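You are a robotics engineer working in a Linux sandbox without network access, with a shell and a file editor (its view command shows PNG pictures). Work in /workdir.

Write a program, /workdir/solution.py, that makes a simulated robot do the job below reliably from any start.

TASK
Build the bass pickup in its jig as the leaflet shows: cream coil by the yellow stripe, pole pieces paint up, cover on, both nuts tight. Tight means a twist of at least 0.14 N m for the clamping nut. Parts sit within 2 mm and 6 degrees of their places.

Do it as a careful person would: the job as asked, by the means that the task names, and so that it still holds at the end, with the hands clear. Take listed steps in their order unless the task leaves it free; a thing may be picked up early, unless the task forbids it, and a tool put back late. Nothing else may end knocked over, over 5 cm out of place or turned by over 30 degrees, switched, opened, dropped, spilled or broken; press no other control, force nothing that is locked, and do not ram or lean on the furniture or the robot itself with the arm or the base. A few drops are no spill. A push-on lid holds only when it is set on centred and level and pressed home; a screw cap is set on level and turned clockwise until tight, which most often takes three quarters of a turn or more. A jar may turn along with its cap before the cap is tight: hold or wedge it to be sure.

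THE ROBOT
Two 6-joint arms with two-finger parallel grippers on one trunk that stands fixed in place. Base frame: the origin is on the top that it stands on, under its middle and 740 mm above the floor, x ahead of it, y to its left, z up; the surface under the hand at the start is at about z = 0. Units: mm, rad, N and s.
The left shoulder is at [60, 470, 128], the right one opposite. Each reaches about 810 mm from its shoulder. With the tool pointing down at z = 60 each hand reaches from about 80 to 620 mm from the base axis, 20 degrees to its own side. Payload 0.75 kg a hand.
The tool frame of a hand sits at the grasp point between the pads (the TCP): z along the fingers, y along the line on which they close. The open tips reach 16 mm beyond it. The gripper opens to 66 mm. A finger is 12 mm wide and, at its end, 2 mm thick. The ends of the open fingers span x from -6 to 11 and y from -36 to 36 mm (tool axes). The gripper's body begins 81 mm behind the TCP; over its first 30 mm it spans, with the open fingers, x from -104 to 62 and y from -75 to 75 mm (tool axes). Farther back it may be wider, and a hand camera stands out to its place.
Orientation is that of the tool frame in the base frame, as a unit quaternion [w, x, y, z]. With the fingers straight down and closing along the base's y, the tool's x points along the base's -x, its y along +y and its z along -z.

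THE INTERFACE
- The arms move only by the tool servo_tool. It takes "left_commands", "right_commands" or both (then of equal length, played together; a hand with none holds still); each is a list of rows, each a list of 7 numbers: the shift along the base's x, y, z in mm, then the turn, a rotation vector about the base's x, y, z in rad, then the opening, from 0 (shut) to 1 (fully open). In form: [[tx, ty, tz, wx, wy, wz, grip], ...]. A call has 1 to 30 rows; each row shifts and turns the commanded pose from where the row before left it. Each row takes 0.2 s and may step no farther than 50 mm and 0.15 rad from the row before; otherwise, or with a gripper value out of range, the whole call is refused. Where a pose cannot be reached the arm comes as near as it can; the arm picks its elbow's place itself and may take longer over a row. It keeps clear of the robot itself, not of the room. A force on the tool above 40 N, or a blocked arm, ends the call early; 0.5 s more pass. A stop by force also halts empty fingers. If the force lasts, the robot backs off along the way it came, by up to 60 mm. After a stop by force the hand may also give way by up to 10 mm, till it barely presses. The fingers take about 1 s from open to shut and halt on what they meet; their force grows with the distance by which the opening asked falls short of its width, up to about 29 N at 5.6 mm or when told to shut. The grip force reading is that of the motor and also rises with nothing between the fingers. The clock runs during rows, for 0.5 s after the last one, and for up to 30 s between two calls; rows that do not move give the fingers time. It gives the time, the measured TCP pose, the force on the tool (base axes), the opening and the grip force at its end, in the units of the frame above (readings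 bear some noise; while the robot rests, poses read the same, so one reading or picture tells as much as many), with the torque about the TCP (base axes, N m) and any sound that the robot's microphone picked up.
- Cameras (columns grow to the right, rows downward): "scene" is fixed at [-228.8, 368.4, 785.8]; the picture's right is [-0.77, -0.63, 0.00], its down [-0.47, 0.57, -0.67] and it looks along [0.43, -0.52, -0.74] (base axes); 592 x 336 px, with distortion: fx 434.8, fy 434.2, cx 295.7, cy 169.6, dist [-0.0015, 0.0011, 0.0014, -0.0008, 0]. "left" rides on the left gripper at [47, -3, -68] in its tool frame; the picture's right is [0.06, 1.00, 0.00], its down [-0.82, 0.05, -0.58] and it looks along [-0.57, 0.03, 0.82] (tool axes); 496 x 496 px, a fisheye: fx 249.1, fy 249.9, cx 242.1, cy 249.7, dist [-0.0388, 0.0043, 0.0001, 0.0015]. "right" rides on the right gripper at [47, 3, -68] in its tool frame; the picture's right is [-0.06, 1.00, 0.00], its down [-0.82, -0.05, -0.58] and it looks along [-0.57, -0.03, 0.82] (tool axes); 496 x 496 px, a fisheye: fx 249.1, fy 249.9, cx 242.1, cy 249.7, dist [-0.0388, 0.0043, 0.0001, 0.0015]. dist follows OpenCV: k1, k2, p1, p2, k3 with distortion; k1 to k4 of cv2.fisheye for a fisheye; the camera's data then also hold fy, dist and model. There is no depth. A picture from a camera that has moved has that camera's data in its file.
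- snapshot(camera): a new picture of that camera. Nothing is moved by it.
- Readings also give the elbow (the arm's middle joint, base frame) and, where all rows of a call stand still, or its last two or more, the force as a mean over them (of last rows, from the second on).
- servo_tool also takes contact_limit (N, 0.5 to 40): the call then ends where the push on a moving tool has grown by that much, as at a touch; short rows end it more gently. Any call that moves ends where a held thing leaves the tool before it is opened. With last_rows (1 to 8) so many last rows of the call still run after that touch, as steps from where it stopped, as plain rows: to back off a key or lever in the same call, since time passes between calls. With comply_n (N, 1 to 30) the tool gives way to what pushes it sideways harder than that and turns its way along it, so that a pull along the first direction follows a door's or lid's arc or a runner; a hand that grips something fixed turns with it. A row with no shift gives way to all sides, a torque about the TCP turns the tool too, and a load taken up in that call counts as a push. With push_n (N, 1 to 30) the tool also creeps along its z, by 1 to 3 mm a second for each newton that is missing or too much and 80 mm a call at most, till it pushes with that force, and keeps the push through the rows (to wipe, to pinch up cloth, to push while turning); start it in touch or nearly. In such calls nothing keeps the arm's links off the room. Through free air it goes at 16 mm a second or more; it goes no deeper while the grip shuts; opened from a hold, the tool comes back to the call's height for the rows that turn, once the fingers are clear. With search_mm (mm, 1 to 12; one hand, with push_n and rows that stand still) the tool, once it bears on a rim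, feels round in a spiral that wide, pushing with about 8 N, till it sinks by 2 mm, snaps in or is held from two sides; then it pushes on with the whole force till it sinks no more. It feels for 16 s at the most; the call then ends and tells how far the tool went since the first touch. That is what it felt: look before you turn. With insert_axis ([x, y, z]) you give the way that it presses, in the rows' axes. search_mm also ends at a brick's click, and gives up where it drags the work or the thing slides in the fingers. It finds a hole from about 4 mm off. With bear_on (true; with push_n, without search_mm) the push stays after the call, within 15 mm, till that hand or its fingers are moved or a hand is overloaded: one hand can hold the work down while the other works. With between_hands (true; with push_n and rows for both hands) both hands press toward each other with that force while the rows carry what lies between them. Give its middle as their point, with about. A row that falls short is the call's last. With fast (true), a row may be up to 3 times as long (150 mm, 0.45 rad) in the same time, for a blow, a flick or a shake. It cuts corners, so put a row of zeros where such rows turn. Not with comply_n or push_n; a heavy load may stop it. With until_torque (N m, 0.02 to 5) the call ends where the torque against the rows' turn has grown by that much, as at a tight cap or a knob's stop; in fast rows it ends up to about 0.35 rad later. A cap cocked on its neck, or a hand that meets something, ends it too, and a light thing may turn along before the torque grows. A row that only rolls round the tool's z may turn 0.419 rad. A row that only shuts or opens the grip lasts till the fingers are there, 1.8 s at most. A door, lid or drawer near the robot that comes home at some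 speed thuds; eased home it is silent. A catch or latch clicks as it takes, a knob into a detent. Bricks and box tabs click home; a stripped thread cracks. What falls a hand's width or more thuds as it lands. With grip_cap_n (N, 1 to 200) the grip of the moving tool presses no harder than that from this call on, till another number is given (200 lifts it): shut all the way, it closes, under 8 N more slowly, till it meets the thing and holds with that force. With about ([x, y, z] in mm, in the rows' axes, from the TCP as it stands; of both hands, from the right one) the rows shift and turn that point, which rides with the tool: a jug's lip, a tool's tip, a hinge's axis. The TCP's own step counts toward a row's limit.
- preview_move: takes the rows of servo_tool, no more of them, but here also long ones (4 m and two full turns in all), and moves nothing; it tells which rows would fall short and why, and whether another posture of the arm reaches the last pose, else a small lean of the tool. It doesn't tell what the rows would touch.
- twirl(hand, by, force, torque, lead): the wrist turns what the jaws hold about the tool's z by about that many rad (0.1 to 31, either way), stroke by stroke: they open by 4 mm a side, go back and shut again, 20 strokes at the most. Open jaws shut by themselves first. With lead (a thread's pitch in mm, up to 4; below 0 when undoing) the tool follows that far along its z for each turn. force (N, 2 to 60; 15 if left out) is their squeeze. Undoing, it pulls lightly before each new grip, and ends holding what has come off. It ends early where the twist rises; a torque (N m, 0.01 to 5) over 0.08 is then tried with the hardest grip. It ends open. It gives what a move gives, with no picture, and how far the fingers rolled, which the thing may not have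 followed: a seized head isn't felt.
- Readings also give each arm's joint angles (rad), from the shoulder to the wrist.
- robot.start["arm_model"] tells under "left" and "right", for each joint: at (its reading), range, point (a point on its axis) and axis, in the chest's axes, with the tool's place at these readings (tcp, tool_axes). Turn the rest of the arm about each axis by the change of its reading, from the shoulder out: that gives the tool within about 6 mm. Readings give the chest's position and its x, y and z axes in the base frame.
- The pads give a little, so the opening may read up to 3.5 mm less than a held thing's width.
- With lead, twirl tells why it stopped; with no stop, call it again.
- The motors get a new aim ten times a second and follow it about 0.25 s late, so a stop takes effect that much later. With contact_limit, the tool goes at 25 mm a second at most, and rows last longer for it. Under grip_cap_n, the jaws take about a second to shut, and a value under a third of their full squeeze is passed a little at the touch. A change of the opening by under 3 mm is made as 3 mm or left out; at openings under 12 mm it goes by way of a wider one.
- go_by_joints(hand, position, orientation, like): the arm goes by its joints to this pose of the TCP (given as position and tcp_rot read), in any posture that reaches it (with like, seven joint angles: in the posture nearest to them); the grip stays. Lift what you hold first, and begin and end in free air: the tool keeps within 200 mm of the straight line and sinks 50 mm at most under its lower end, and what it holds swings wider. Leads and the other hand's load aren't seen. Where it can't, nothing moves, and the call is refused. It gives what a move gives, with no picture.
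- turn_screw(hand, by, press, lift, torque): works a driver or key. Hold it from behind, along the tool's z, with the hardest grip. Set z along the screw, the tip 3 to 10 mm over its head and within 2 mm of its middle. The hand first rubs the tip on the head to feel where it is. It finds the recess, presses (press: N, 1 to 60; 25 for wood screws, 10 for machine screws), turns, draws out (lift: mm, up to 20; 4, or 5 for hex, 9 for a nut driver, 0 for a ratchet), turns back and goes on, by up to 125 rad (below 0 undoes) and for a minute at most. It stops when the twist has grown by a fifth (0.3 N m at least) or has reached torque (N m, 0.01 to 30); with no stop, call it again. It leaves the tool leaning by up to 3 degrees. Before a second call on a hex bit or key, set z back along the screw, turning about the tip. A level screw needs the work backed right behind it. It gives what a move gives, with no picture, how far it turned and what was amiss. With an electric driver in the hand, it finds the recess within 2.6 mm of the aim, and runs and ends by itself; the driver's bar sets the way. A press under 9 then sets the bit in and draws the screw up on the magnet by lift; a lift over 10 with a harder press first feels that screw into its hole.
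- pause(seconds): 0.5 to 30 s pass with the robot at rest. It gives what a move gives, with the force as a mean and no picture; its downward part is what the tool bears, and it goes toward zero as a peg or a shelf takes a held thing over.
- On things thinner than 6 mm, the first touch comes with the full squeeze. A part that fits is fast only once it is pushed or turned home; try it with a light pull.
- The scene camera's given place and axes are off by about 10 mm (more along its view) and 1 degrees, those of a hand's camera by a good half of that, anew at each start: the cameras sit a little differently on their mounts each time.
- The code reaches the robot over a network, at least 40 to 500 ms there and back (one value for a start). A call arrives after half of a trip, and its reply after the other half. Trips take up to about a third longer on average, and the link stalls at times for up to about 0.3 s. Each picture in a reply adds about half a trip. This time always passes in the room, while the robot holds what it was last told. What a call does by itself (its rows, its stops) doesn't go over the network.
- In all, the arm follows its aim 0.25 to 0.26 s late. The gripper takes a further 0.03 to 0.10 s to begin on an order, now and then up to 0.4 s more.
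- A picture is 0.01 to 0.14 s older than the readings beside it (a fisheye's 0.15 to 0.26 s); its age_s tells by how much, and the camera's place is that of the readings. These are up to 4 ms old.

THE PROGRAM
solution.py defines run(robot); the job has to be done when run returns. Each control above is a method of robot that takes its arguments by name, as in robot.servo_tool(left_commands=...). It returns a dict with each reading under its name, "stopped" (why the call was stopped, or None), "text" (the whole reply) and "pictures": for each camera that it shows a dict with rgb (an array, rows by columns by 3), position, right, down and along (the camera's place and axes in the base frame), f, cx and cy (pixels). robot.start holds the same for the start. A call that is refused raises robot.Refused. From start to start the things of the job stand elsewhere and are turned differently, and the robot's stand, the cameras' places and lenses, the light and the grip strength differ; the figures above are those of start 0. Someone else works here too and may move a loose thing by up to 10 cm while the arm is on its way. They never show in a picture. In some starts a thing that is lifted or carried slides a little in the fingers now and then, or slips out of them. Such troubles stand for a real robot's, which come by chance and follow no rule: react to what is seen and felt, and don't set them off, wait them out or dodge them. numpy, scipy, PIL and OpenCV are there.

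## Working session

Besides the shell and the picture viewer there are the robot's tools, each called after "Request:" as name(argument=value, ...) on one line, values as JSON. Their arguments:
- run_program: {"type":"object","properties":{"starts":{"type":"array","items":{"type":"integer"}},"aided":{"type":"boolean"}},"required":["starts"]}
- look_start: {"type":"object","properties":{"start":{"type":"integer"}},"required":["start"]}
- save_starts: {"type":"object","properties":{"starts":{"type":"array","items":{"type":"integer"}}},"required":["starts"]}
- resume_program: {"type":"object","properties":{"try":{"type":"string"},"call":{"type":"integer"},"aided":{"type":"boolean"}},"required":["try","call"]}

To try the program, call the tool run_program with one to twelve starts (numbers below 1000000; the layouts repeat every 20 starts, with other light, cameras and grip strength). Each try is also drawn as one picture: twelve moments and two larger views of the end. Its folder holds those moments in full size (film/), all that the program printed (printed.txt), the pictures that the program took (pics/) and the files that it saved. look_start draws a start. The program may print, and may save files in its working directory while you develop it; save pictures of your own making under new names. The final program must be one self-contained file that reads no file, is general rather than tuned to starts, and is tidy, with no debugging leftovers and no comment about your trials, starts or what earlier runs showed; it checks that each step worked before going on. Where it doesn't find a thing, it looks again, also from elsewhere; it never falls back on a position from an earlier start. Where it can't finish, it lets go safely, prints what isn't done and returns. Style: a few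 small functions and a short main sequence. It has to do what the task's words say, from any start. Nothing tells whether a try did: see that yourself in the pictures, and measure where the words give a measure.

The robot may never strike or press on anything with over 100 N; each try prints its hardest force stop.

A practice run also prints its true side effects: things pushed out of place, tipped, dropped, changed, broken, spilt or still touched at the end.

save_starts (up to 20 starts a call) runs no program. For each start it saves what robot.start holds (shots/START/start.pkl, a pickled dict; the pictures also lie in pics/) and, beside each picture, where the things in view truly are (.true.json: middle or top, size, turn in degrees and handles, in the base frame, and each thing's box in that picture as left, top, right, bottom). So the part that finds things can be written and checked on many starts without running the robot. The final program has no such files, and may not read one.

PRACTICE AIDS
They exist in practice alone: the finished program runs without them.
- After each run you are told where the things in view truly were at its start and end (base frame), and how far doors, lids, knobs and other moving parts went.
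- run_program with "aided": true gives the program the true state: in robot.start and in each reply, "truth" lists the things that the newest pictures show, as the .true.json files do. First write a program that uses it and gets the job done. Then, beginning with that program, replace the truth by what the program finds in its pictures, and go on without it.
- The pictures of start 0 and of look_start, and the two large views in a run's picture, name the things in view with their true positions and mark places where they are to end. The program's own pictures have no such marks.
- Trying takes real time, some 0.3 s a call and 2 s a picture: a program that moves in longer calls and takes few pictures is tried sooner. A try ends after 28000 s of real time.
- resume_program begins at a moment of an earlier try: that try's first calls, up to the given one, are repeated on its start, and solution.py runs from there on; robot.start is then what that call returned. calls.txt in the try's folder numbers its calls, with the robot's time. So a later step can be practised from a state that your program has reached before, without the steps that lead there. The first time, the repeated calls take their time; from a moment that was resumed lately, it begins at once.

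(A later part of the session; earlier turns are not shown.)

```bash
cd /workdir; cat src/e_finding.py
```

```text
# ------------------------------------------------- finding things, calibrating

KINDS = {"cream": "coil", "black": "coil", "red": "pole", "blue": "pole"}
ROUND = ("pole", "nut")
REST_HEIGHT = {"jig": 0, "rack": 0, "plate": 14, "coil": 0, ON_EDGE: 0, "cover": 0}
# How far a pose may be off, in mm and rad along and about its own axes.
FREE = [15, 15, 15, 0.1, 0.1, 0.2]
ON_TABLE, ASKEW = [8, 8, 0.8, 0.005, 0.005, 0.2], [8, 8, 4, 0.08, 0.12, 0.2]
STANDING, LYING = [4, 4, 0.6, 0.004, 0.004, 0.001], [0.4, 4, 4, 0.2, 0.005, 0.001]
TUMBLED, NUDGED = [4, 4, 4, 0.3, 0.3, 0.001], [1, 1, 1, 0.01, 0.01, 0.01]
ERROR_SIZES = np.r_[np.radians([1, 0.7, 0.7, 2, 2, 1.5, 0.15]), 7, 7, 7, np.radians([0.7] * 3)]

Sight = collections.namedtuple("Sight", "view name fit")


class Thing:
    def __init__(self, kind, place, name=None):
        self.kind, self.pose, self.name = kind, place, name or KINDS.get(kind, kind)
        self.shape, self.done = SHAPES[self.name], False

    @property
    def middle(self):
        return apply(self.pose, self.shape.size * Z / 2)

    @property
    def top(self):
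        return apply(self.pose, self.shape.corners)[:, 2].max()

    @property
    def bottom(self):
        return apply(self.pose, self.shape.corners)[:, 2].min()

    @property
    def upright(self):
        return self.pose[2, 2] > 0.7 and self.name != ON_EDGE

    def covers(self, point, margin):
        """Whether a point lies over or under the thing."""
        return self.shape.distance(apply(inv(self.pose), [[*point[:2], self.pose[2, 3] + 1]]))[0] < margin

    def same(self, other):
        return other.kind == self.kind and self.covers(other.middle, 3)


def blobs(mask, least):
    """The pixels (column, row) of each connected patch."""
    count, labels, stats, _ = cv2.connectedComponentsWithStats(mask.astype(np.uint8))
    return [np.argwhere(labels == label)[:, ::-1] for label in range(1, count) if stats[label, 4] >= least]


def colour_masks(view):
    red, blue, light = view.tints()
    grey = (red > 0.14) & (red < 0.4) & (blue > -0.06)
    brass = np.uint8((blue < np.clip(0.55 * light, -0.55, -0.22)) & (red > 0.15))
    brass = cv2.morphologyEx(cv2.medianBlur(brass, 3), cv2.MORPH_CLOSE, np.ones((5, 5), np.uint8)) > 0
    masks = {"any": np.hypot(red, blue) > 0.17, "teal": (blue > 0.1) & (blue < 0.35) & (red < -0.05),
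             "red": (red > 0.58) & (blue > -0.15), "blue": (blue > 0.34) & (red < 0.15), "nut": brass,
             "bare": (np.hypot(red, blue) > 0.12) | (light < -0.3), "copper": (red > 0.55) & (blue < -0.05) & (blue > -0.5),
             "rack": (red > 0.35) & (red < 0.52) & (blue > -0.25) & (blue < 0) & (light > -0.1),
             "plate": (red > 0.14) & ((blue < -0.25) | (light > 0.6)), "cover": grey & (light > 0),
             "cream": grey & (light > 0) & ((blue < 0.14) | (light > 0.75)), "black": grey & (light < 0)}
    return {name: mask & view.usable for name, mask in masks.items()}


def sight_fingers(view):
    """Where the fingers are in the camera frame, which shows how the camera is mounted."""
    shape, usable, view.usable = finger_edges(view.width), view.usable, view.rim
    grey = view.image.mean(2)
    strength = cv2.GaussianBlur(np.minimum(np.hypot(*np.gradient(grey)), 10) * (cv2.erode(grey, np.ones((5, 5))) < 70), (0, 0), 1.5)
    start = inv(view.arm.nominal_mount)
    offsets = np.array(list(itertools.product(np.arange(-16, 16.1, 1.6), repeat=3)))
    merit = view.sample(view.project(apply(start, shape.points[::2]) + offsets[:, None]), strength).sum(1)
    fits = [view.fit(shape, shift(*offset) @ start, [8, 8, 8, 0.015, 0.015, 0.015]) for offset in offsets[np.argsort(-merit)[:30]]]
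    view.usable = usable
    return Sight(view, "fingers", max(fits, key=lambda fit: fit.count))


def sight_flat(view, name, mask, play):
    """Fits of a flat-lying shape to those patches of the mask that have about its size."""
    shape, z, sights = SHAPES[name], REST_HEIGHT[name], []
    size = shape.size
    for pixels in blobs(mask, 120):
        middle, sides, angle = cv2.minAreaRect(np.float32(view.ground(pixels, z + size[2] * 0.6)[:, :2]))
        if not (0.75 < max(sides) / size[1] < 1.3 and -10 < min(sides) - size[0] < 10 + size[2]):
            continue
        start = inv(view.camera) @ shift(*middle, z) @ turn(Z, angle + 90 * (sides[0] > sides[1]))
        fit = max((view.fit(shape, start @ turn(Z, spin) @ shift(x, y), play, (10, 6, 4, 2, 2))
                   for spin in ((0, 180) if name == "jig" else (0,)) for x, y in ((0, 0), (5, 0), (-5, 0), (0, 8), (0, -8))),
                  key=lambda fit: fit.count)
        if fit.score > 0.72 and fit.count > 0.55 * len(shape.points):
            sights.append(Sight(view, name, fit))
    return sights


def calibrate(arms, jig, sights):
    """Fit both arms' errors and the jig's place to all sights. The jig stays put, and all else lies level."""
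    weights = []
    for _, name, fit in sights:
        noise = {"fingers": [0.02] * 3 + [1e-4] * 3, "jig": [0.3] * 3 + [1e-3] * 3}.get(name, [99, 99, 0.4, 1e-3, 1e-3, 9])
        weights.append(np.linalg.cholesky(np.linalg.inv(fit.spread + np.diag(np.square(noise)))).T)

    def misses(x):
        errors, result = dict(zip(arms, x[3:].reshape(-1, 13) * ERROR_SIZES)), [x[3:]]
        cameras = {view: view.arm.true_pose(view.q, errors[view.arm]) @ view.arm.mount(errors[view.arm])
                   for view in {sight.view for sight in sights}}
        for (view, name, fit), weight in zip(sights, weights):
            seen = (view.arm.mount(errors[view.arm]) if name == "fingers" else cameras[view]) @ fit.pose
            known = (np.eye(4) if name == "fingers" else shift(*x[:2]) @ turn(Z, x[2]) if name == "jig"
                     else levelled(seen, REST_HEIGHT[name]))
            result.append(weight @ between(np.eye(4), inv(seen) @ known))
        return np.concatenate(result)

    start = np.concatenate([jig.pose[:2, 3], [heading(jig.pose[:3, 0])]] + [arm.errors / ERROR_SIZES for arm in arms])
    x = least_squares(misses, start, loss="soft_l1", f_scale=2, ftol=1e-4, max_nfev=25).x
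    jig.pose = shift(*x[:2]) @ turn(Z, x[2])
    for arm, errors in zip(arms, x[3:].reshape(-1, 13)):
        arm.errors = errors * ERROR_SIZES
    return misses(x)


COUNTS = {"red": 4, "blue": 4, "nut": 2}
PITS = {"rack": RACK_FLOOR, "coil": 0}
COLOURED = {"pole": (SHAPES["pole"].solids()[1:], 15 * Z), "nut": (SHAPES["nut"].solids(), 18 * Z)}


def lying(name, angle, rise=0):
    """A pole or a nut on its side, with its middle over the origin and its top end toward the angle, raised by so many degrees."""
    radius, _, length = SHAPES[name].drums[-1]
    return shift(z=min(radius, 10.8) - rise / 12) @ turn(Z, angle) @ turn(Y, 90 - rise) @ shift(z=-length / 2)


def rolled_level(place):
    """A round thing's pose, rolled about its axis till its y is level and its x points down."""
    return place @ turn(Z, heading(-place[2, :2]))


def level(things, point):
    """The height of the surface under a point."""
    return max([0] + [thing.pose[2, 3] + high[2] for thing in things for low, high in thing.shape.boxes
                      if (np.abs(apply(inv(thing.pose), point) - (low + high) / 2) < (high - low) / 2)[:2].all()])


def attitudes(name, flat):
    """The ways in which a pole or a nut can rest, each with the height of the surface there and how odd it is."""
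    ways = [np.eye(4), shift(z=SHAPES[name].size[2]) @ turn(X, 180)]
    ways += [lying(name, angle, rise) for angle in range(0, 360, 20) for rise in {"pole": [0], "nut": [0, 15.5]}[name]]
    levels = {0} | {round(thing.pose[2, 3] + high[2]) for thing in flat for _, high in thing.shape.boxes}
    pits = {(round(thing.pose[2, 3] + PITS[thing.name]), round(thing.top)) for thing in flat
            if thing.name in PITS and thing.done and name == "pole"}
    return ([(shift(z=z) @ way, z, 0.12 * (z > 0) + 0.05 * (way[2, 2] < -0.9)) for z in levels for way in ways]
            + [(shift(z=floor), rim, 0) for floor, rim in pits])


def play_of(name, place):
    if name in ROUND:
        return STANDING if abs(place[2, 2]) > 0.9 else LYING
    return ON_TABLE if place[2, 2] > 0.9995 else np.multiply(ASKEW, [1, 1, 1, 1, 0.02 if name == ON_EDGE else 1, 1])


def overlap(view, masks, kind, place):
    """How well a pole or a nut at this place agrees with a view's colours; None if it is out of sight."""
    name, T = KINDS.get(kind, kind), inv(view.camera) @ place
    outlines = [view.project(apply(T, corners)) for corners in COLOURED[name][0]]
    low, high = np.int32(np.vstack(outlines).min(0)) - 4, np.int32(np.vstack(outlines).max(0)) + 6
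    window = np.s_[low[1]:high[1], low[0]:high[0]]
    if low.min() < 0 or high.max() > len(view.rim) or (high - low).max() < 16:
        return None
    mask, usable, drawn = masks[kind][window], view.usable[window], np.zeros((high - low)[::-1], np.uint8)
    for outline in outlines:
        cv2.fillConvexPoly(drawn, cv2.convexHull(np.int32((outline - low) * 8)), 1, shift=3)
    if usable[drawn > 0].mean() < 0.8:
        return None
    bare = view.sample(view.project(apply(T, np.linspace(2 * Z, 7 * Z, 4))), masks["bare"]).mean()
    return (mask & (drawn > 0)).sum() / (mask | (drawn > 0) & usable).sum() * (0.75 + 0.25 * bare)


def tumble(place, pivot, merit):
    """The pose near this one with the greatest merit. Found by random descent."""
    random, best = np.random.default_rng(0), (merit(place), place)
    for size in np.geomspace(1, 0.15, 200):
        place = best[1] @ pivot @ motion(size * random.normal(size=6) * [3, 3, 3, 0.4, 0.4, 0]) @ inv(pivot)
        best = max(best, (merit(place), place), key=lambda choice: choice[0])
    return best[1]


def agreement(views, masks, kind, place):
    """How well a pole or a nut at this place agrees with the colours in the views that show it best."""
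    scores = [overlap(view, masks[view], kind, place) for view in views]
    scores = sorted((score for score in scores if score is not None), reverse=True)
    count = max(2, round(0.6 * len(scores)))
    return sum(scores[:count]) / count


def explain(view, pixel, views, masks, kind, flat):
    """The place of a pole or a nut that best explains a patch of colour at this pixel, with a score."""
    name, merit = KINDS.get(kind, kind), functools.partial(agreement, views, masks, kind)
    shape, centre, rests = SHAPES[name], COLOURED[name][1], attitudes(name, flat)
    middles = {z: view.ground(pixel, z)[0] for z in {apply(rest, centre)[2].round() for rest, _, _ in rests}}
    levels = {z: level(flat, middle) for z, middle in middles.items()}
    places = [(shift(*(middles[z] - apply(rest, centre))[:2]) @ rest, odd) for rest, surface, odd in rests
              for z in [apply(rest, centre)[2].round()] if abs(levels[z] - surface) < 1.5]
    ranked = sorted(((merit(place) - odd, place, odd) for place, odd in places), key=lambda choice: -choice[0])
    starts = [(place, play_of(name, place), odd) for score, place, odd in ranked[:5] if score > 0.33]
    close = [other for other in views if other is not view and np.linalg.norm(other.camera[:3, 3] - view.ground(pixel, 12)) < 250]
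    close, choices = close[:3] * (len(views) <= 4), []
    for place, _, _ in starts[:2] if len(close) > 1 else ():
        gaps = [thing.shape.distance(apply(inv(thing.pose) @ place, shape.corners)).min() for thing in flat]
        propped = abs(place[2, 2]) < 0.9 and min(gaps) < 1
        if propped or ranked[0][0] < 0.75:
            starts.append((tumble(place, shift(*centre), merit), TUMBLED, 0.05 if propped else 0.13))
    for place, play, odd in starts:
        place = view.camera @ view.fit(shape, inv(view.camera) @ place, play, (5, 3, 3, 2), partners=close).pose
        sharp = np.mean([seer.fit(shape, inv(seer.camera) @ place, NUDGED, (3, 2)).score for seer in [view] + close])
        if apply(place, shape.corners)[:, 2].min() > -4 and (sharp > 0.42 or odd == 0):
            choices.append((merit(place) + 0.3 * sharp - odd, rolled_level(place)))
            log("   round", kind, odd, odd, merit(place), sharp, place)
    return max(choices, key=lambda choice: choice[0], default=(0, None))


def spot_small(views, masks, kind, ground, flat, known):
    """The poles of one colour, or the nuts, whose places agree with all views and are not known yet."""
    name, found = KINDS.get(kind, kind), [(np.inf, place) for place in known]
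    width, centre = SHAPES[name].size[0], COLOURED[name][1]
    for view in views:
        taken = view.silhouette([apply(place, corners) for place in known for corners in COLOURED[name][0]], inv(view.camera))
        masks[view][kind] &= cv2.dilate(np.uint8(taken), np.ones((5, 5), np.uint8)) == 0
    patches = [(view, pixels) for view in views for pixels in blobs(masks[view][kind], 12 if name == "pole" else 60)]
    for view, pixels in sorted(patches, key=lambda patch: -len(patch[1])) * (len(known) < COUNTS[kind]):
        pixel = pixels.mean(0)[None]
        spot = view.ground(pixel, 12)[0]
        area = len(pixels) * np.sum((spot - view.camera[:3, 3]) ** 2) / view.focal.prod()
        settled = [apply(place, centre) for score, place in found if score > 0.85]
        if (area < {"pole": 400, "nut": 1500}[name] and ground.room(spot[None])[0] > 2
                and all(np.linalg.norm(view.ground(pixel, other[2])[0] - other) > width / 2 + 4 for other in settled)):
            score, place = explain(view, pixel, views, masks, kind, flat)
            rivals = [score > 0.63 and np.linalg.norm(apply(place - other, centre)) < 0.9 * width for _, other in found]
            if score > max([0.63] + [other for (other, _), rival in zip(found, rivals) if rival]):
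                found = [choice for choice, rival in zip(found, rivals) if not rival] + [(score, place)]
    return [Thing(kind, place) for _, place in sorted(found, key=lambda choice: -choice[0])[len(known):COUNTS[kind]]]


def cover_paint(views, paints, name, ground, known):
    """Poses of a flat thing, the best first, at which it fills a patch of its paint in all views. Found by random descent."""
    low, high = SHAPES[name].boxes[0]
    half, random = (high - low) / 2, np.random.default_rng(0)
    grid = np.array(list(itertools.product((-1, 0, 1), np.linspace(-1, 1, 7), [0])))
    rim = grid[np.abs(grid).max(1) == 1]
    probes = np.vstack([grid * (half - 3), rim * half + 6 * np.trunc(rim)])
    weights = np.r_[np.ones(len(grid)) / len(grid), -np.ones(len(rim)) / len(rim)]
    solids = [apply(thing.pose, corners) for thing in known for corners in thing.shape.solids()[thing.name == "jig":]]
    maps = {view: cv2.GaussianBlur(paints[view] * (2 - 0.7 * view.silhouette(solids, inv(view.camera))) - view.usable, (0, 0), 1.5)
            for view in views}
    seeds = np.vstack([view.ground(np.argwhere(paints[view][::3, ::3])[:, ::-1] * 3, 15) for view in views])
    seeds = seeds[(ground.room(seeds) > 0) & (np.hypot(seeds[:, 0] - 250, 0.7 * seeds[:, 1]) < 360)]
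    cells = np.unique(np.round(seeds / 15), axis=0, return_index=True)[1]
    if len(cells) == 0:
        return []
    states = np.c_[seeds[random.choice(cells, 120)], random.uniform(0, 180, 120), np.zeros((120, 2))]
    for step in range(24):
        spread = np.array([20, 20, 8, 40, 5, 8]) * 0.88 ** step
        tries = states[:, None] + spread * random.normal(size=(len(states), 24, 6)) * (np.arange(24) > 0)[:, None]
        tries = np.clip(tries.reshape(-1, 6), [-999, -999, half[2], -999, -30, -45], [999, 999, 60, 999, 30, 45])
        turns = Rotation.from_euler("ZXY", tries[:, 3:], degrees=True).as_matrix()
        points = tries[:, None, :3] + probes @ turns.transpose(0, 2, 1)
        scores = np.mean([view.sample(view.project(apply(inv(view.camera), points)), maps[view]) for view in views], 0) @ weights
        scores -= 0.001 * np.abs(tries[:, 4:]).sum(1)
        best = scores.reshape(-1, 24).argmax(1) + 24 * np.arange(len(states))
        best = best[np.argsort(-scores[best])][:max(len(best) * 4 // 5, 30)]
        states = tries[best]
    fresh = [all(np.linalg.norm(state[:2] - other[:2]) > 6 for other in states[:index]) for index, state in enumerate(states)]
    return [pose(turns[index], tries[index, :3]) for index in best[fresh][:4]]


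def fit_views(views, name, middle, others):
    """Fit a shape, from a rough pose of its middle, to the four views that show it best. Gives their agreement and the pose."""
    def shown(view):
        points = apply(inv(view.camera) @ middle, shape.points)
        return view.sample(view.project(points), view.usable).mean() ** 2 / np.linalg.norm(points.mean(0))

    def fit(view, place, *options, partners=()):
        to_camera = inv(view.camera)
        return view.fit(shape, to_camera @ place, *options, [(other.shape, to_camera @ other.pose) for other in others], partners)

    def settle(start, play):
        if name == ON_EDGE:
            start = start @ turn(Y, np.degrees(np.arctan2(start[2, 0], start[2, 2])))
        place = views[0].camera @ fit(views[0], start, play, (9, 6, 4, 3), partners=views[1:]).pose
        fits = [fit(view, place, NUDGED, (4, 2, 2)) for view in views]
        return np.mean(sorted(fit.score * (fit.count > 25) for fit in fits)[-3:]) * (place[2, 2] > 0.7), place

    shape, height = SHAPES[name], REST_HEIGHT[name]
    views, foot = sorted(views, key=shown, reverse=True)[:4], middle @ shift(z=-shape.size[2] / 2)
    flat, place = settle(levelled(foot, height), [8, 8, 0.05, 0.001, 0.001, 0.2])
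    play = play_of(name, turn(X, 10))
    best = max((settle(start, play) for start in (foot, levelled(foot, foot[2, 3]))), key=lambda choice: choice[0])
    nudges = [nudge for way in BOTH for nudge in (shift(y=10 * way), shift(y=19 * way), shift(z=7 * way), turn(Y, 15 * way))]
    for nudge in nudges * 2:
        if 0.3 < best[0] < 0.9 and flat < 0.8:
            best = max(best, settle(best[1] @ nudge, play), key=lambda choice: choice[0])
    if apply(best[1], shape.corners)[:, 2].max() < shape.size[2] + 2.5:
        best = best[0], levelled(best[1], 0)
    return max(best, (flat + 0.12, levelled(place, height)), key=lambda choice: choice[0])


def rough_poses(views, masks, kind, ground, known):
    """Where the middle of a flat thing may be: first by its outline on the bare mat, then by its paint."""
    name, middles = KINDS.get(kind, kind), []
    sights = [sight for view in views for sight in sight_flat(view, name, masks[view]["any"], [8, 8, 2, 0.02, 0.02, 0.2])]
    for view, _, fit in sorted(sights, key=lambda sight: np.linalg.norm(sight.fit.pose[:3, 3]) / sight.fit.score ** 4):
        middle = view.camera @ fit.pose @ shift(z=SHAPES[name].size[2] / 2)
        if all(np.linalg.norm(middle - other) > 15 for other in middles):
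            middles.append(middle)
            yield middle
    yield from cover_paint(views, {view: masks[view][kind] | masks[view]["copper"] & (name == "coil") for view in views}, name, ground, known)


def painted(views, masks, paint, thing):
    """The share of the views in which the middle of a thing's top has this colour."""
    face = apply(thing.pose, [(0, y, thing.shape.size[2]) for y in (-19, 0, 19)])
    shares = [[view.sample(view.project(apply(inv(view.camera), face)), mask).mean() for mask in (masks[view][paint], view.usable)]
              for view in views]
    coloured, usable = np.sum(shares, 0)
    return coloured / (usable + 0.1)


def spot_flat(views, masks, kind, ground, known):
    """The rack, the baseplate, a coil or the cover, however it lies: a list of one, or of none."""
    name, best, found = KINDS.get(kind, kind), 0.66, []
    for form, paint in [(name, kind)] + [(ON_EDGE, "copper")] * (name == "coil"):
        for middle in rough_poses(views, masks, kind, ground, known):
            score, place = fit_views(views, form, middle, known)
            thing = Thing(kind, place, form)
            inside = any(other.shape.distance(apply(inv(other.pose), [thing.middle]))[0] < -1 for other in known)
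            log("   flat", kind, form, score, painted(views, masks, paint, thing), place[:3, 3], place)
            if score > best and painted(views, masks, paint, thing) > 0.2 and not inside:
                best, found = score, [thing]
            if best > 0.85:
                break
        if found:
            break
    return found


class Ground:
    """A map of what stands ahead of the robot and is too big to be a part: the leaflet and the mat's rim."""

    CELL, CORNER, SIZE = 4.0, np.array([180, -700]), (150, 350)

    def __init__(self):
        self.cells = np.c_[np.argwhere(np.ones(self.SIZE)) * self.CELL + self.CORNER, np.zeros(np.prod(self.SIZE))]
        self.open, self.distance = self.cells[:, 0] < 200, np.full(self.SIZE, 999.0)

    def add(self, views, masks, things):
        for view in views:
            seen = apply(inv(view.camera), self.cells)
            bare = cv2.morphologyEx(np.uint8(view.usable & ~masks[view]["any"] & (view.tints()[2] > -0.8)),
                                    cv2.MORPH_OPEN, np.ones((7, 7), np.uint8))
            shown = view.sample(view.project(seen).reshape(*self.SIZE, 2), bare).ravel() > 0.9
            self.open |= shown & (np.linalg.norm(seen, axis=1) < 600)
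        for thing in things:
            self.open |= thing.shape.distance(apply(inv(thing.pose), self.cells + thing.pose[2, 3] * Z)) < 14
        taken = cv2.morphologyEx(np.uint8(~self.open).reshape(self.SIZE), cv2.MORPH_OPEN,
                                 cv2.getStructuringElement(cv2.MORPH_ELLIPSE, (15, 15)))
        labels = cv2.connectedComponents(taken)[1]
        taken &= np.isin(labels, labels[-1])
        self.distance = self.CELL * (cv2.distanceTransform(1 - taken, cv2.DIST_L2, 5) - cv2.distanceTransform(taken, cv2.DIST_L2, 5))

    def room(self, points):
        """How far points lie from those things, which lean back as the leaflet does."""
        feet = points[:, :2] - 0.45 * points[:, 2:] * [1, 0]
        index = np.int32(np.round((feet - self.CORNER) / self.CELL))
        inside = np.clip(index, 0, np.subtract(self.SIZE, 1))
        return self.distance[inside[:, 0], inside[:, 1]] + self.CELL * np.maximum(-index[:, 0], 0)
```

```bash
cd /workdir; cat src/f_bench.py src/g_plans.py
```

```text
# ------------------------------------------------------- the bench as a whole

SURVEY = [(200, 380, 190, 0), (160, 230, 190, -100), (170, 230, 190, 170), (190, 230, 190, 0), (190, 60, 190, 0)]
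FAR_SURVEY = [(330, 130, 170, 20), (350, 300, 170, -20)]
HUBS = [(200, 220), (100, 220), (0, 220), (240, 300)]  # roomy places for rolling the wrist
JIG_VIEWS = [(30, 110, 0, 0), (60, 110, -90, 0), (20, 110, -45, 15), (20, 110, 80, -15), (30, 120, 20, -20)]


class Bench:
    """Both arms and what is known of the things on the table."""

    def __init__(self, robot):
        self.robot, self.arms = robot, [Arm(robot, hand) for hand in ("left", "right")]
        self.bodies, self.ground, self.things, self.jig = robot_bodies(self.arms), Ground(), [], None
        self.working, self.mishaps = self.arms[0], []  # the arm in use; tool poses at which this step went wrong
        self.studs = {}  # for the y in the jig of each stud with a loose nut: the arm that put it on, and where that arm found it

    def look(self, arm):
        return View(arm, self.robot.snapshot(camera=arm.hand)["pictures"][arm.hand])

    def margins(self, T, width, things=()):
        """The gripper's distance at T from the table and each obstacle, in units of the least that feels safe."""
        points = gripper_points(width)
        safe, points = 2 + 0.1 * (16 - points[:, 2]), apply(T, points)
        near = [(thing.shape, thing.pose) for thing in things if np.linalg.norm(thing.pose[:3, 3] - T[:3, 3]) < 300]
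        gaps = [points[:, 2], self.ground.room(points)] + [shape.distance(apply(inv(place), points))
                                                           for shape, place in self.bodies + near]
        return (np.array(gaps) / safe).min(1)

    def lowest(self, arm, T):
        """The height of the lowest point of the gripper and its load."""
        load = [] if arm.held is None else [apply(arm.load, arm.held.shape.corners)]
        return apply(T, np.vstack([gripper_points(arm.opening)] + load))[:, 2].min()

    def above(self, arm, T, extra=0):
        """T, raised till the gripper and its load pass over everything on the table."""
        floor = max([STUD_TOP] + [thing.top for thing in self.things if thing is not arm.held]) + 14 + extra
        return shift(z=max(floor - self.lowest(arm, T), 0)) @ T

    def over(self, arm, q, extra=0):
        """The posture straight above q that clears everything; at the end of the arm's reach, the one swung up from the shoulder."""
        T = self.above(arm, arm.true_pose(q), extra)
        raised = arm.solve(T, q)
        return arm.swung(q, T[2, 3] + 5) if raised is None else raised

    def rise(self, arm):
        goal = self.over(arm, arm.q)
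        arm.go(arm.line(arm.q, goal) or [goal], rest=4)

    def routes(self, arm, goal):
        """Ways to the goal posture as lists of postures: up, across and down, the low and direct ones first."""
        for extra in (0, 25, 60):
            over = [self.over(arm, q, extra) for q in (arm.q, goal)]
            yield [*over, goal]
            for x, y in HUBS:
                hub = arm.posture(shift(x, arm.side * y, max(arm.true_pose(q)[2, 3] for q in over)) @ DOWN)
                if hub is not None:
                    yield [over[0], *(np.where(arm.clockwise, q, hub) for q in over), over[1], goal]

    def travel(self, arm, T):
        """Take the tool, and what it holds, to T by a way that keeps clear of everything."""
        goal, best = arm.posture(T), (0.3, None)
        for route in self.routes(arm, goal) if goal is not None else ():
            legs = [arm.line(a, b) for a, b in zip([arm.q] + route, route)]
            if any(leg is None for leg in legs):
                continue
            across = [arm.true_pose(q) for leg in legs[1:-1] for q in leg][:-1]
            room = min([min(self.margins(P, arm.opening)[1:].min(), 4 - (self.above(arm, P) - P)[2, 3] / 2) for P in across], default=4)
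            best = max(best, (room, legs), key=lambda option: option[0])
            if room > 2:
                break
        if best[1] is None:
            raise Trouble("no clear way leads to a pose")
        for leg in best[1]:
            if np.abs(leg[-1] - arm.q).max() > 0.012:
                arm.go(leg, rest=1)

    def park(self, arm):
        self.travel(arm, shift(230, arm.side * 400, 220) @ DOWN)

    def use(self, arm):
        """Make this arm ready for work, and get the other one out of its way."""
        self.working, other = arm, self.arms[1 - self.arms.index(arm)]
        if other.side * other.tool[1, 3] < 380 or other.tool[2, 3] < 190:
            self.park(other)
        arm.anchor()

    def nearest(self, point):
        return min(self.arms, key=lambda arm: np.linalg.norm(point - arm.points[0]))

    def safe(self, arm, T):
        return self.margins(T, arm.opening, self.things).min() > 1.5 and arm.posture(T) is not None

    def views(self, arm, poses):
        """Pictures from as many of the tool poses as can be reached safely."""
        self.use(arm)
        views = []
        for T in poses:
            if self.safe(arm, T):
                self.travel(arm, T)
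                arm.send([], rest=3)
                views.append(self.look(arm))
        return views

    def survey(self, arm, stations, twist=0):
        return self.views(arm, [shift(x, arm.side * y, z) @ turn(Z, arm.side * angle + twist) @ DOWN for x, y, z, angle in stations])

    def take_stock(self, views, middle=np.zeros(3), radius=np.inf):
        """Replace what is known of the loose things round a point with what these views show."""
        def away(thing):
            return np.linalg.norm((thing.middle - middle)[:2])

        masks = {view: colour_masks(view) for view in views}
        self.things = [thing for thing in self.things if thing.done or away(thing) > radius]
        for kind in ("rack", "plate", "cover", "cream", "black"):
            if not any(thing.kind == kind for thing in self.things):
                self.things += spot_flat(views, masks, kind, self.ground, self.things)
        flat = [thing for thing in self.things if thing.name not in ROUND]
        for thing in flat:
            thing.done |= thing.name == "rack"
        self.ground.add(views, masks, flat)
        for kind in COUNTS:
            known = [thing.pose for thing in self.things if thing.kind == kind]
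            self.things += [thing for thing in spot_small(views, masks, kind, self.ground, flat, known) if away(thing) < radius + 80]

    def inspect(self, point, radius):
        """Look at a place from all sides, as close by as is safe, and take stock there."""
        arm = self.nearest(point)
        arm.opening, poses = FULL_OPENING, []
        for angle in (-80, 0, 80, 160):
            options = []
            for share in (0, 0.2, 0.4, 0.6):
                x, y = point[:2] + share * ([230, arm.side * 230] - point[:2])
                away = [x, y] - arm.points[0, :2]
                options.append(shift(x, y, 75 + 0.4 * radius + 60 * share) @ turn(Z, heading(away)) @ shift(-10)
                               @ turn(Y, -np.clip((np.linalg.norm(away) - 480) / 4, 0, 30)) @ turn(Z, angle) @ DOWN)
            poses += [T for T in options if self.safe(arm, T)][:1]
        if poses:
            self.take_stock(self.views(arm, poses), point, radius)

    def search(self, twist):
        """Look over the whole table again."""
        self.take_stock([view for arm in self.arms for view in self.survey(arm, SURVEY + FAR_SURVEY, twist)])

    def explore(self):
        """Find the jig, calibrate both arms on it and take stock of the parts."""
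        for arm in self.arms:
            arm.anchor()
            arm.move(shift(230, *arm.tool[1:3, 3]) @ DOWN)
        views, sights = [], []
        for arm in self.arms:
            own = self.survey(arm, SURVEY)
            sights.append(max((sight_fingers(view) for view in own[-3:]), key=lambda sight: sight.fit.count))
            arm.errors[7:] = between(np.eye(4), inv(arm.nominal_mount @ sights[-1].fit.pose))
            for twist in (None, 40, -40):
                own += [] if twist is None else self.survey(arm, SURVEY, twist)
                seen = self.sight_jig(own)
                if seen:
                    break
            else:
                raise Trouble("the jig is nowhere to be seen")
            best = max(seen, key=lambda sight: sight.fit.count)
            self.jig = Thing("jig", levelled(best.view.camera @ best.fit.pose, 0))
            x, y = self.jig.pose[:2, 3]
            close = self.views(arm, [shift(x, y + arm.side * side, z) @ turn(Z, arm.side * angle) @ turn(Y, -lean) @ DOWN
                                     for side, z, angle, lean in JIG_VIEWS])
            sights += seen + self.sight_jig(close)
            views += own + close
        calibrate(self.arms, self.jig, sights)
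        for view in views:
            view.update()
        self.ground.add(views, {view: colour_masks(view) for view in views}, [self.jig])
        views += [view for arm in self.arms[::-1] for view in self.survey(arm, FAR_SURVEY)]
        for view in views:
            mask = colour_masks(view)["any"]
            sights += [Sight(view, name, view.fit(SHAPES[name], sight.fit.pose, FREE, (2,))) for name in ("rack", "plate", "cover")
                       for sight in sight_flat(view, name, mask, [8, 8, 3, 0.02, 0.02, 0.2]) if sight.fit.score > 0.82]
        calibrate(self.arms, self.jig, sights)
        for view in views:
            view.update()
        self.jig.done, self.things = True, [self.jig]
        self.take_stock(views)
        for plate in [thing for thing in self.things if thing.name == "plate"]:
            self.things.append(Thing("stand", levelled(plate.pose, 0)))
            self.things[-1].done = True

    @staticmethod
    def sight_jig(views):
        for view in views:
            view.update()
        return [sight for view in views for sight in sight_flat(view, "jig", colour_masks(view)["teal"], FREE)]


# ------------------------------------------------------------- choosing grips

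SPARE = (15, 12, 7)  # by how much the fingers open wider than a thing, as there is room
LET_GO, PAD_MIDDLE = 7, 3
DETOUR = 20  # the cost of setting a part down and taking it anew
# How high over a flat thing's underside the fingertips go, each with a cost.
TIP_HEIGHTS = {"plate": {-4: 0, -2: 15}, "cover": {7: 0, 13: 8}, "coil": {3: 0, 7: 8}, ON_EDGE: {10: 0}}
LEANS = (0, 15, -15, 22, -22, 30, -30)
BY_PINS = 40  # the cost of taking the baseplate by a pair of its pins, as is needed where it lies on the mat
# For each angle between the tool and a round thing's axis: the height of the grip and how far the tips go past it.
ROUND_GRIPS = {"pole": {0: (17, 3.5), 10: (17, 3), 20: (17, 2.5), 30: (17, 2), 40: (10, 0.3), 70: (10, 2), 90: (11, 3), 110: (11, 2), 135: (11, 0.3)},
               "nut": {0: (25, 5), 15: (25, 4), 45: (25, 4), 70: (25, 5), 90: (25, 6), 110: (24, 5), 135: (22, 4)}}

Move = collections.namedtuple("Move", "cost arm grip source target")
NO_MOVE = Move(np.inf, None, None, None, None)


def fingertips(depth=0):
    """The tool pointing down, the middle of its fingertips so far below the origin."""
    return DOWN @ shift(-PAD_MIDDLE, 0, depth - 16)


def grips(name, angles):
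    """Tool poses in a thing's frame at these angles to its axis, each with a cost for leaning and for being off centre."""
    if name not in ROUND:
        holds = [(cost + abs(along) / 2, along, height, lean) for height, cost in TIP_HEIGHTS[name].items()
                 for lean in LEANS for along in (0, 20, -20)]
        holds += [(BY_PINS, PIN_Y if lean < 0 else -PIN_Y, PLATE_TOP, lean) for lean in LEANS if name == "plate"]
        return [(cost + (lean / 10) ** 2, shift(0, along, height + abs(lean) / 12) @ turn(X, lean) @ turn(Z, 90) @ fingertips())
                for cost, along, height, lean in holds]
    across = [((angle / 10) ** 2 if angle < 35 else 2 * (angle in (70, 110)), shift(z=height) @ turn(Y, -angle) @ turn(Z, flip) @ fingertips(depth))
              for angle, (height, depth) in ROUND_GRIPS[name].items() if angles[0] <= angle <= angles[1] for flip in (0, 180)[:1 + (angle > 0)]]
    end_to_end = [(8 + abs(lean) / 5, shift(z=SHAPES[name].size[2] / 2) @ turn(Z, lean) @ turn(Y, -90) @ turn(Z, flip) @ fingertips(2))
                  for flip in (90, 270) for lean in (0, 20, -20)]
    return across + end_to_end * (angles[1] >= 90)


def by_pins(thing, grip):
    return thing.name == "plate" and abs(apply(grip, [PAD_MIDDLE, 0, 16])[1]) > PIN_Y - 10


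def span(thing, grip):
    """A thing's width between the fingers."""
    if by_pins(thing, grip):
        return 2 * (COIL_X + PIN_RADIUS)
    return np.ptp(apply(inv(grip), thing.shape.corners)[:, 1])


def opening_for(thing, grip, spare=SPARE[-1]):
    return min(span(thing, grip) + spare, FULL_OPENING)


def spun(thing, place, angles):
    """A thing's pose turned about the vertical through its middle."""
    middle = apply(place, thing.shape.size * Z / 2)
    return [shift(*middle) @ turn(Z, angle) @ shift(*-middle) @ place for angle in angles]


def alike(thing, place):
    """The poses that can't be told from this one."""
    angles = (0, 180) if thing.name not in ROUND else range(0, 360, 15) if abs(place[2, 2]) > 0.7 else (0,)
    return [place @ turn(Z, angle) for angle in angles]


def easiest(bench, arm, thing, places, grip):
    """Of these places of a thing, the one at which the grip is least awkward, with its cost."""
    others, best = [other for other in bench.things if other is not thing], (np.inf, None)
    reaches = [np.linalg.norm(apply(place @ grip, -200 * Z)[:2] - arm.points[0, :2]) for place in places]
    for place, reach in zip(places, reaches):
        far = (max(reach - 490, 0) / 20) ** 2 + (max(230 - reach, 0) / 20) ** 2
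        if reach > 600 or far > best[0]:
            continue
        margins = bench.margins(place @ grip, opening_for(thing, grip), others)
        cost = far + np.sum(np.maximum(3 - margins[1:], 0) ** 2) + (1 + (place @ grip)[0, 0]) / 10
        cost += 10 * sum(np.linalg.norm(between(place @ grip, T) / [15, 15, 200, 0.4, 0.4, 0.6]) < 1 for T in bench.mishaps)
        q = arm.posture(place @ grip) if margins[0] > -0.2 and margins[1:].min() > 0.4 and cost < best[0] else None
        if q is not None:
            cost += np.sum(np.square([max(0.6 - q[4], 0) * 6, max(abs(q[5]) - 2.5, 0) * 3, q[5] / 4]))
            best = min(best, (cost, place), key=lambda option: option[0])
    return best


def best_move(bench, thing, sources, targets, angles):
    """The least awkward way to take a thing at one of the sources and put it at one of the targets."""
    best = NO_MOVE
    for cost, grip in sorted(grips(thing.name, angles), key=lambda option: option[0]):
        for arm in bench.arms if cost < best.cost else ():
            taking, source = easiest(bench, arm, thing, sources, grip)
            if cost + taking < best.cost:
                putting, target = easiest(bench, arm, thing, targets, grip)
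                best = min(best, Move(cost + taking + putting, arm, grip, source, target), key=lambda move: move.cost)
    return best


def free_spots(bench, thing, near):
    """Places on the table with room for a thing, those closest to near first."""
    spots = np.array([(x, y, 5.0) for x in range(130, 420, 40) for y in range(-320, 321, 40)])
    obstacles = bench.bodies + [(other.shape, other.pose) for other in bench.things if other is not thing]
    room = np.min([bench.ground.room(spots) - 20] + [shape.distance(apply(inv(place), spots)) for shape, place in obstacles], 0)
    spots = spots[room > thing.shape.size.max() / 2 + 25]
    return [shift(x, y) for x, y, _ in sorted(spots, key=lambda spot: np.linalg.norm(spot - near))]


def next_move(bench, thing, seat):
    """A part's move into its seat, or else to a free spot and an attitude from which it gets there more easily."""
    sources, seats = alike(thing, shift(z=max(-thing.bottom, 0)) @ thing.pose), alike(thing, seat)
    seating = (0, 0 if thing.name == "nut" else 30)
    spots = free_spots(bench, thing, (seat[:3, 3] + thing.middle) / 2)[:24]
    if thing.name == ON_EDGE:
        tipping = [T for spot in spots[:6] for T in spun(thing, spot @ shift(z=4.3) @ turn(Y, 46), range(0, 360, 30))]
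        return best_move(bench, thing, sources, tipping, seating)
    best = best_move(bench, thing, sources, seats, seating) if thing.upright else NO_MOVE
    righting = (0, 30) if thing.upright or thing.name not in ROUND else (35, 50)
    to_stand, to_lie = (best_move(bench, thing, sources, sources, angles).cost / 2 for angles in (righting, (60, 135)))
    for spot in spots:
        if DETOUR + min(to_stand, to_lie) >= best.cost:
            break
        standing = spun(thing, spot, range(0, 360, 15))
        onward = DETOUR + best_move(bench, thing, standing, seats, seating).cost
        if onward + to_stand < best.cost:
            first = best_move(bench, thing, sources, standing, righting)
            best = min(best, first._replace(cost=first.cost + onward), key=lambda move: move.cost)
        if onward + to_lie + DETOUR < best.cost and thing.name in ROUND and not thing.upright:
            second = best_move(bench, thing, spun(thing, spot @ lying(thing.name, 0), range(0, 360, 30)), standing, righting)
            first = best_move(bench, thing, sources, [second.source], (60, 135)) if second.arm else second
            best = min(best, first._replace(cost=first.cost + second.cost + onward + DETOUR), key=lambda move: move.cost)
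    return best
```

```bash
cd /workdir; sed -n 1,250p src/h_handling.py
```

```text
# -------------------------------------------------------- taking and putting

# How far a thing's pose may be off (mm, rad; in its own frame) in the fingers, and once built in.
IN_HAND = {"flat": [0.3, 4, 4, 0.1, 0.003, 0.004], "pole": [3, 0.03, 0.05, 0.002, 0.004, 0.001], "nut": [3, 0.03, 1.5, 0.002, 0.02, 0.001]}
DIP, SUNK, BLOCKED = 4.0, -2.5, -0.7  # how far a part is led past its entry; the heights read when it is in, and when on the rim
HEAD = 21.7  # the width of a nut's head in the fingers
THREAD_TOP, TURNING_HEIGHT = 38.0, 69.5  # where a nut's foot meets the thread; where the fingertips just clear the cover
SNUG, TIGHT = 0.15, 0.22  # twists (N m): the one asked for, and that one with the wrist's own friction on top
NIP, LOOSE = 1.0, 25  # a hard stroke, and a turn that leaves a nut well short of the cover (rad)
SEATED = [[0.7, 0.7, 3, 0.03, 0.03, 0.02], [0.5, 0.5, 3, 0.004, 0.004, 0.001]]
JIG_PLAY, BUILT_IN, SETTLED = [5, 5, 0.7, 0.004, 0.004, 0.03], [1, 1, 0.1, 0.002, 0.002, 0.02], [2, 2, 1, 0.004, 0.004, 0.02]


def refit(bench, view, thing, start, play, reaches=(8, 5, 3, 2, 2)):
    """Fit a thing near start, in the base frame, minding what else stands in the view."""
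    to_camera, held = inv(view.camera), view.arm.held
    if held is not None:
        held.pose = view.tool @ view.arm.load
    others = [(other.shape, to_camera @ other.pose) for other in bench.things
              if not thing.same(other) and np.linalg.norm(other.middle - thing.middle) < 130]
    fit = view.fit(thing.shape, to_camera @ start, play, reaches, others)
    return fit._replace(pose=view.camera @ fit.pose)


def track(bench, arm, thing):
    """Make sure that a loose thing still is where it was, and correct its pose."""
    view = bench.look(arm)
    masks = colour_masks(view)

    def filled(fit):
        return (overlap(view, masks, thing.kind, fit.pose) or 0) if thing.name in ROUND else fit.count / len(thing.shape.points)

    starts = [shift(x, y) @ thing.pose for x, y in ((0, 0), (4, 0), (-4, 0), (0, 4), (0, -4))]
    fits = [refit(bench, view, thing, start, play_of(thing.name, start)) for start in starts]
    fit = max(fits, key=lambda fit: fit.score + filled(fit))
    log("track", thing.kind, fit, thing.pose)
    log("   filled", filled(fit))
    if fit.score + filled(fit) < (1.2 if thing.upright and thing.name != "pole" else 1):
        raise Trouble(f"the {thing.name} is no longer where it was")
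    thing.pose = fit.pose


def reach_down(arm, thing, grip):
    """Bring the open fingers round a thing; round the baseplate's pins, till their tips bear on the plate. Gives the miss (mm)."""
    if not by_pins(thing, grip):
        return arm.settle(thing.pose @ grip, within=0.5, tries=4)
    line_up(arm, thing.pose @ grip)
    return dip(arm, thing.pose @ grip, 0)


def take(bench, thing, plan):
    """Grip a loose thing as planned."""
    arm, thing.pose = plan.arm, plan.source
    bench.use(arm)
    others = [other for other in bench.things if other is not thing]
    arm.opening = max((opening_for(thing, plan.grip, spare) for spare in SPARE),
                      key=lambda opening: min(bench.margins(thing.pose @ plan.grip, opening, others)[1:].min(), 1.5))
    bench.travel(arm, bench.above(arm, thing.pose @ plan.grip))
    arm.send([], rest=2)
    track(bench, arm, thing)
    tips = apply(thing.pose @ plan.grip, finger_slices(arm.opening, 1, 2)[0])[:, 2].min()
    arm.settle(shift(z=thing.top + 4 - tips) @ thing.pose @ plan.grip, within=1, tries=3)
    track(bench, arm, thing)
    if reach_down(arm, thing, plan.grip) > 2.5:
        raise Trouble(f"the fingers did not get down round the {thing.name}")
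    arm.set_jaws(0)
    if abs(arm.width + 1.3 - span(thing, plan.grip)) > 2:
        raise Trouble(f"the fingers missed the {thing.name}")
    arm.held, arm.load = thing, squared(inv(arm.tool) @ thing.pose, inv(plan.grip))
    arm.taken, arm.source = arm.load, thing.pose


def squared(load, planned):
    """A pose in the tool frame, centred and lined up as the pads do it."""
    step = between(planned, load) * [1, 0, 1, 0, 1, 0]
    return shift(*step[:3]) @ pose(motion(step)[:3, :3] @ planned[:3, :3], planned[:3, 3])


def holding(arm):
    return arm.held is not None and arm.width > span(arm.held, inv(arm.taken)) - 4.5


def measure_load(view):
    """Measure how the thing lies in the fingers, where it may have slid. Gives whether that is clear enough to go on."""
    arm, usable = view.arm, view.usable
    thing = arm.held
    if not holding(arm):
        raise Trouble(f"the {thing.name} slipped out of the fingers")
    view.usable = view.rim if thing.name == "pole" else usable
    slides, tilts = (0,) if thing.name == "pole" else (0, 4, 8), (0,) if thing.name in ROUND else (0, -5, 5)
    starts = [inv(arm.mount()) @ arm.taken @ shift(z=-slide) @ turn(X, tilt) for slide in slides for tilt in tilts]
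    fit = max((view.fit(thing.shape, start, IN_HAND.get(thing.name, IN_HAND["flat"])) for start in starts), key=lambda fit: fit.score)
    view.usable, clear = usable, fit.score > {"pole": 0.3, "nut": 0.55}.get(thing.name, 0.4)
    log("load", thing.kind, fit, inv(arm.mount()) @ arm.taken)
    arm.load = arm.mount() @ fit.pose if clear else arm.taken
    return clear or thing.name == "pole"


def look_with_load(bench, arm):
    view = bench.look(arm)
    if not measure_load(view):
        raise Trouble(f"the {arm.held.name} has shifted in the fingers")
    return view


def let_go(bench, arm):
    """Open the fingers a little and rise clear."""
    if arm.held is not None:
        arm.held.pose = arm.tool @ arm.load
    arm.held = None
    arm.set_jaws(min(max(arm.width + 1 + LET_GO, 16), FULL_OPENING))
    if abs(arm.tool[2, 1]) > 0.3:
        arm.move(arm.tool @ shift(z=-20))
    bench.rise(arm)


def lower(arm, T, floor):
    """Sink toward T in short steps, till the tool is at most floor above it or is held up. Gives its height over T."""
    aim = height = (arm.tool - T)[2, 3]
    while aim > floor and height - aim < 3.5:
        aim = max(aim - 5.5, floor)
        arm.move(shift(z=aim) @ T, rest=3)
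        height = (arm.tool - T)[2, 3]
        log("  lower", round(aim, 1), (arm.tool - T)[:3, 3])
    return height


def put_down(bench, arm, target):
    """Set the held thing on the table."""
    bench.travel(arm, bench.above(arm, target @ inv(arm.load)))
    arm.send([], rest=2)
    measure_load(bench.look(arm))
    arm.settle(shift(z=5) @ target @ inv(arm.load), within=1, tries=3)
    lower(arm, target @ inv(arm.load), -4)
    arm.send([arm.q + arm.leads(arm.q).mean(0)])
    thing = arm.held
    let_go(bench, arm)
    thing.pose = shift(*(thing.pose - target)[:2, 3]) @ target


def unload(bench, arm):
    """Rise clear, and set down what the hand still holds the way it lay before."""
    if not holding(arm):
        bench.things = [thing for thing in bench.things if thing is not arm.held]
        arm.held = None
        return let_go(bench, arm)
    thing, corners = arm.held, apply(arm.source, arm.held.shape.corners)
    rest = shift(*-corners.mean(0)[:2], -corners[:, 2].min()) @ arm.source
    places = [T for spot in free_spots(bench, thing, arm.tool[:3, 3])[:10] for T in spun(thing, spot @ rest, range(0, 360, 45))]
    place = easiest(bench, arm, thing, places, inv(arm.taken))[1]
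    put_down(bench, arm, arm.source if place is None or thing.name == "plate" else place)


def drag(bench, thing):
    """Draw a thing that the fingers can't get round into the open, pressing on its top with their shut tips."""
    arm, others = bench.nearest(thing.middle), [other for other in bench.things if other is not thing]
    points = apply(thing.pose, np.vstack([thing.shape.points, thing.shape.corners]))

    def room(way):
        gaps = [shape.distance(apply(inv(place), points + share * way)).min() for share in (0.3, 0.6, 1)
                for shape, place in bench.bodies + [(other.shape, other.pose) for other in others]]
        stretch = np.linalg.norm((thing.middle + way - arm.points[0])[:2])
        return np.minimum(gaps, 30).sum() + min(bench.ground.room(points + way).min(), 100) - max(stretch, 530)

    way = max(35 * circle(16), key=room)
    thick = thing.shape.size[2] if thing.upright else thing.shape.size[0]
    top = apply(thing.pose, thick * Z) if thing.upright else [*apply(thing.pose, 0.8 * thing.shape.size * Z)[:2], thing.top]
    way[2] = np.clip(level(others, top + way) + thick - top[2], -10, 0)
    poses = [shift(*top) @ turn(Z, angle) @ turn(Y, lean) @ fingertips() for lean in (0, 20, -20) for angle in range(0, 360, 45)]
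    T = max(poses, key=lambda T: min((arm.posture(P) is not None) * min(bench.margins(P, 0, others)[1:].min(), 3)
                                     for P in (T, shift(*way) @ T, shift(*way + 60 * Z) @ T)))
    if bench.margins(T, 0, others)[1:].min() < 0.4:
        raise Trouble(f"the {thing.name} lies where the hand can't get at it")
    bench.use(arm)
    arm.opening = 0
    bench.travel(arm, bench.above(arm, T))
    arm.settle(shift(z=5) @ T, within=1, tries=3)
    for share in np.linspace(0, 1.5, 6):
        if (arm.tool - T)[:3, 3] @ way < 0.9 * way @ way:
            arm.move(shift(*share * way - DIP * Z) @ T)
            log("  drag", (arm.tool - T)[:3, 3], arm.reply[arm.hand + "_ft_force"])
    bench.rise(arm)


def line_up(arm, T):
    """Hover so that the shoulder's arc, the arm's steadiest move, leads down through T."""
    hover = arm.true_pose(arm.swung(arm.nearby(T), T[2, 3] + 3.5))
    for count in range(8):
        miss = (arm.true_pose(arm.swung(arm.q, T[2, 3])) - T)[:2, 3]
        if np.linalg.norm(miss) < 0.25 + 0.05 * count and abs((arm.tool - hover)[2, 3]) < 2:
            break
        arm.settle(hover, within=0, tries=1)
    log("  lined up", count, miss, (arm.tool - T)[2, 3])


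def dip(arm, T, stirs):
    """Swing down a little past T, where a part meets its opening, and stir it there till it sinks. Gives its height over T."""
    leads = arm.leads(arm.q)
    command = arm.swung(arm.q, T[2, 3] - DIP) + np.where(SHOULDER, leads[1], leads.mean(0))
    arm.send([command], rest=3)
    log("  dip", (arm.tool - T)[:3, 3], np.array(arm.reply[arm.hand + "_ft_force"]))
    sideways = np.linalg.pinv(arm.chain(arm.q)[1][:2] * WRIST)
    for radius in 1.5 + 0.7 * np.arange(stirs):
        if (arm.tool - T)[2, 3] < SUNK:
            break
        arm.send([command + sideways @ (radius * way[:2]) for way in circle(9)], rest=2)
        log("  stir", radius, (arm.tool - T)[:3, 3], np.array(arm.reply[arm.hand + "_ft_force"]))
    return (arm.tool - T)[2, 3]


def wind(arm, angle, height=None, **options):
    """Roll the wrist alone, clockwise, the shoulder bearing down toward a height if one is given. Gives why it stopped, or None."""
    leads = arm.leads(arm.q)
    command = arm.q + leads.mean(0) if height is None else arm.swung(arm.q, height) + np.where(SHOULDER, leads[1], leads.mean(0))
    return arm.send([command + arm.clockwise * part for part in np.linspace(0, angle, int(abs(angle) / 0.135) + 2)[1:]], **options)


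def roll_span(bench, arm):
    """The least and the greatest roll that the wrist reaches from here with the gripper clear of the surroundings."""
    ends = []
    for way in BOTH:
        q, step = arm.q, 0.2 * way * arm.clockwise
        while way * (q @ arm.clockwise) < 2.6 and bench.margins(arm.true_pose(q + step), arm.opening)[1:].min() > 1:
            q = q + step
        ends.append(q @ arm.clockwise)
    return ends


def twist(arm):
    return arm.reply[arm.hand + "_ft_torque"][2]


def grip_head(arm, axis, roll, offset=0):
    """Open the fingers, roll the wrist to this angle and grip the nut's head afresh, its axis at offset along the tool's x."""
    def upright():
        return shift(*axis) @ turn(Z, heading(-arm.tool[:3, 0])) @ DOWN @ shift(-offset)

    for offset in offset + np.array([0, 1.5, 3]):
        arm.set_jaws(HEAD + 10)
        arm.settle(upright(), within=3, tries=2)
        wind(arm, roll - arm.roll)
        arm.settle(upright(), within=0.8, tries=3)
        arm.set_jaws(0)
        if abs(arm.width - HEAD) < 2.5:
            return
        log("  regrip", arm.width, arm.tool[:3, 3] - axis)
    raise Trouble("the nut is not on its stud")
```

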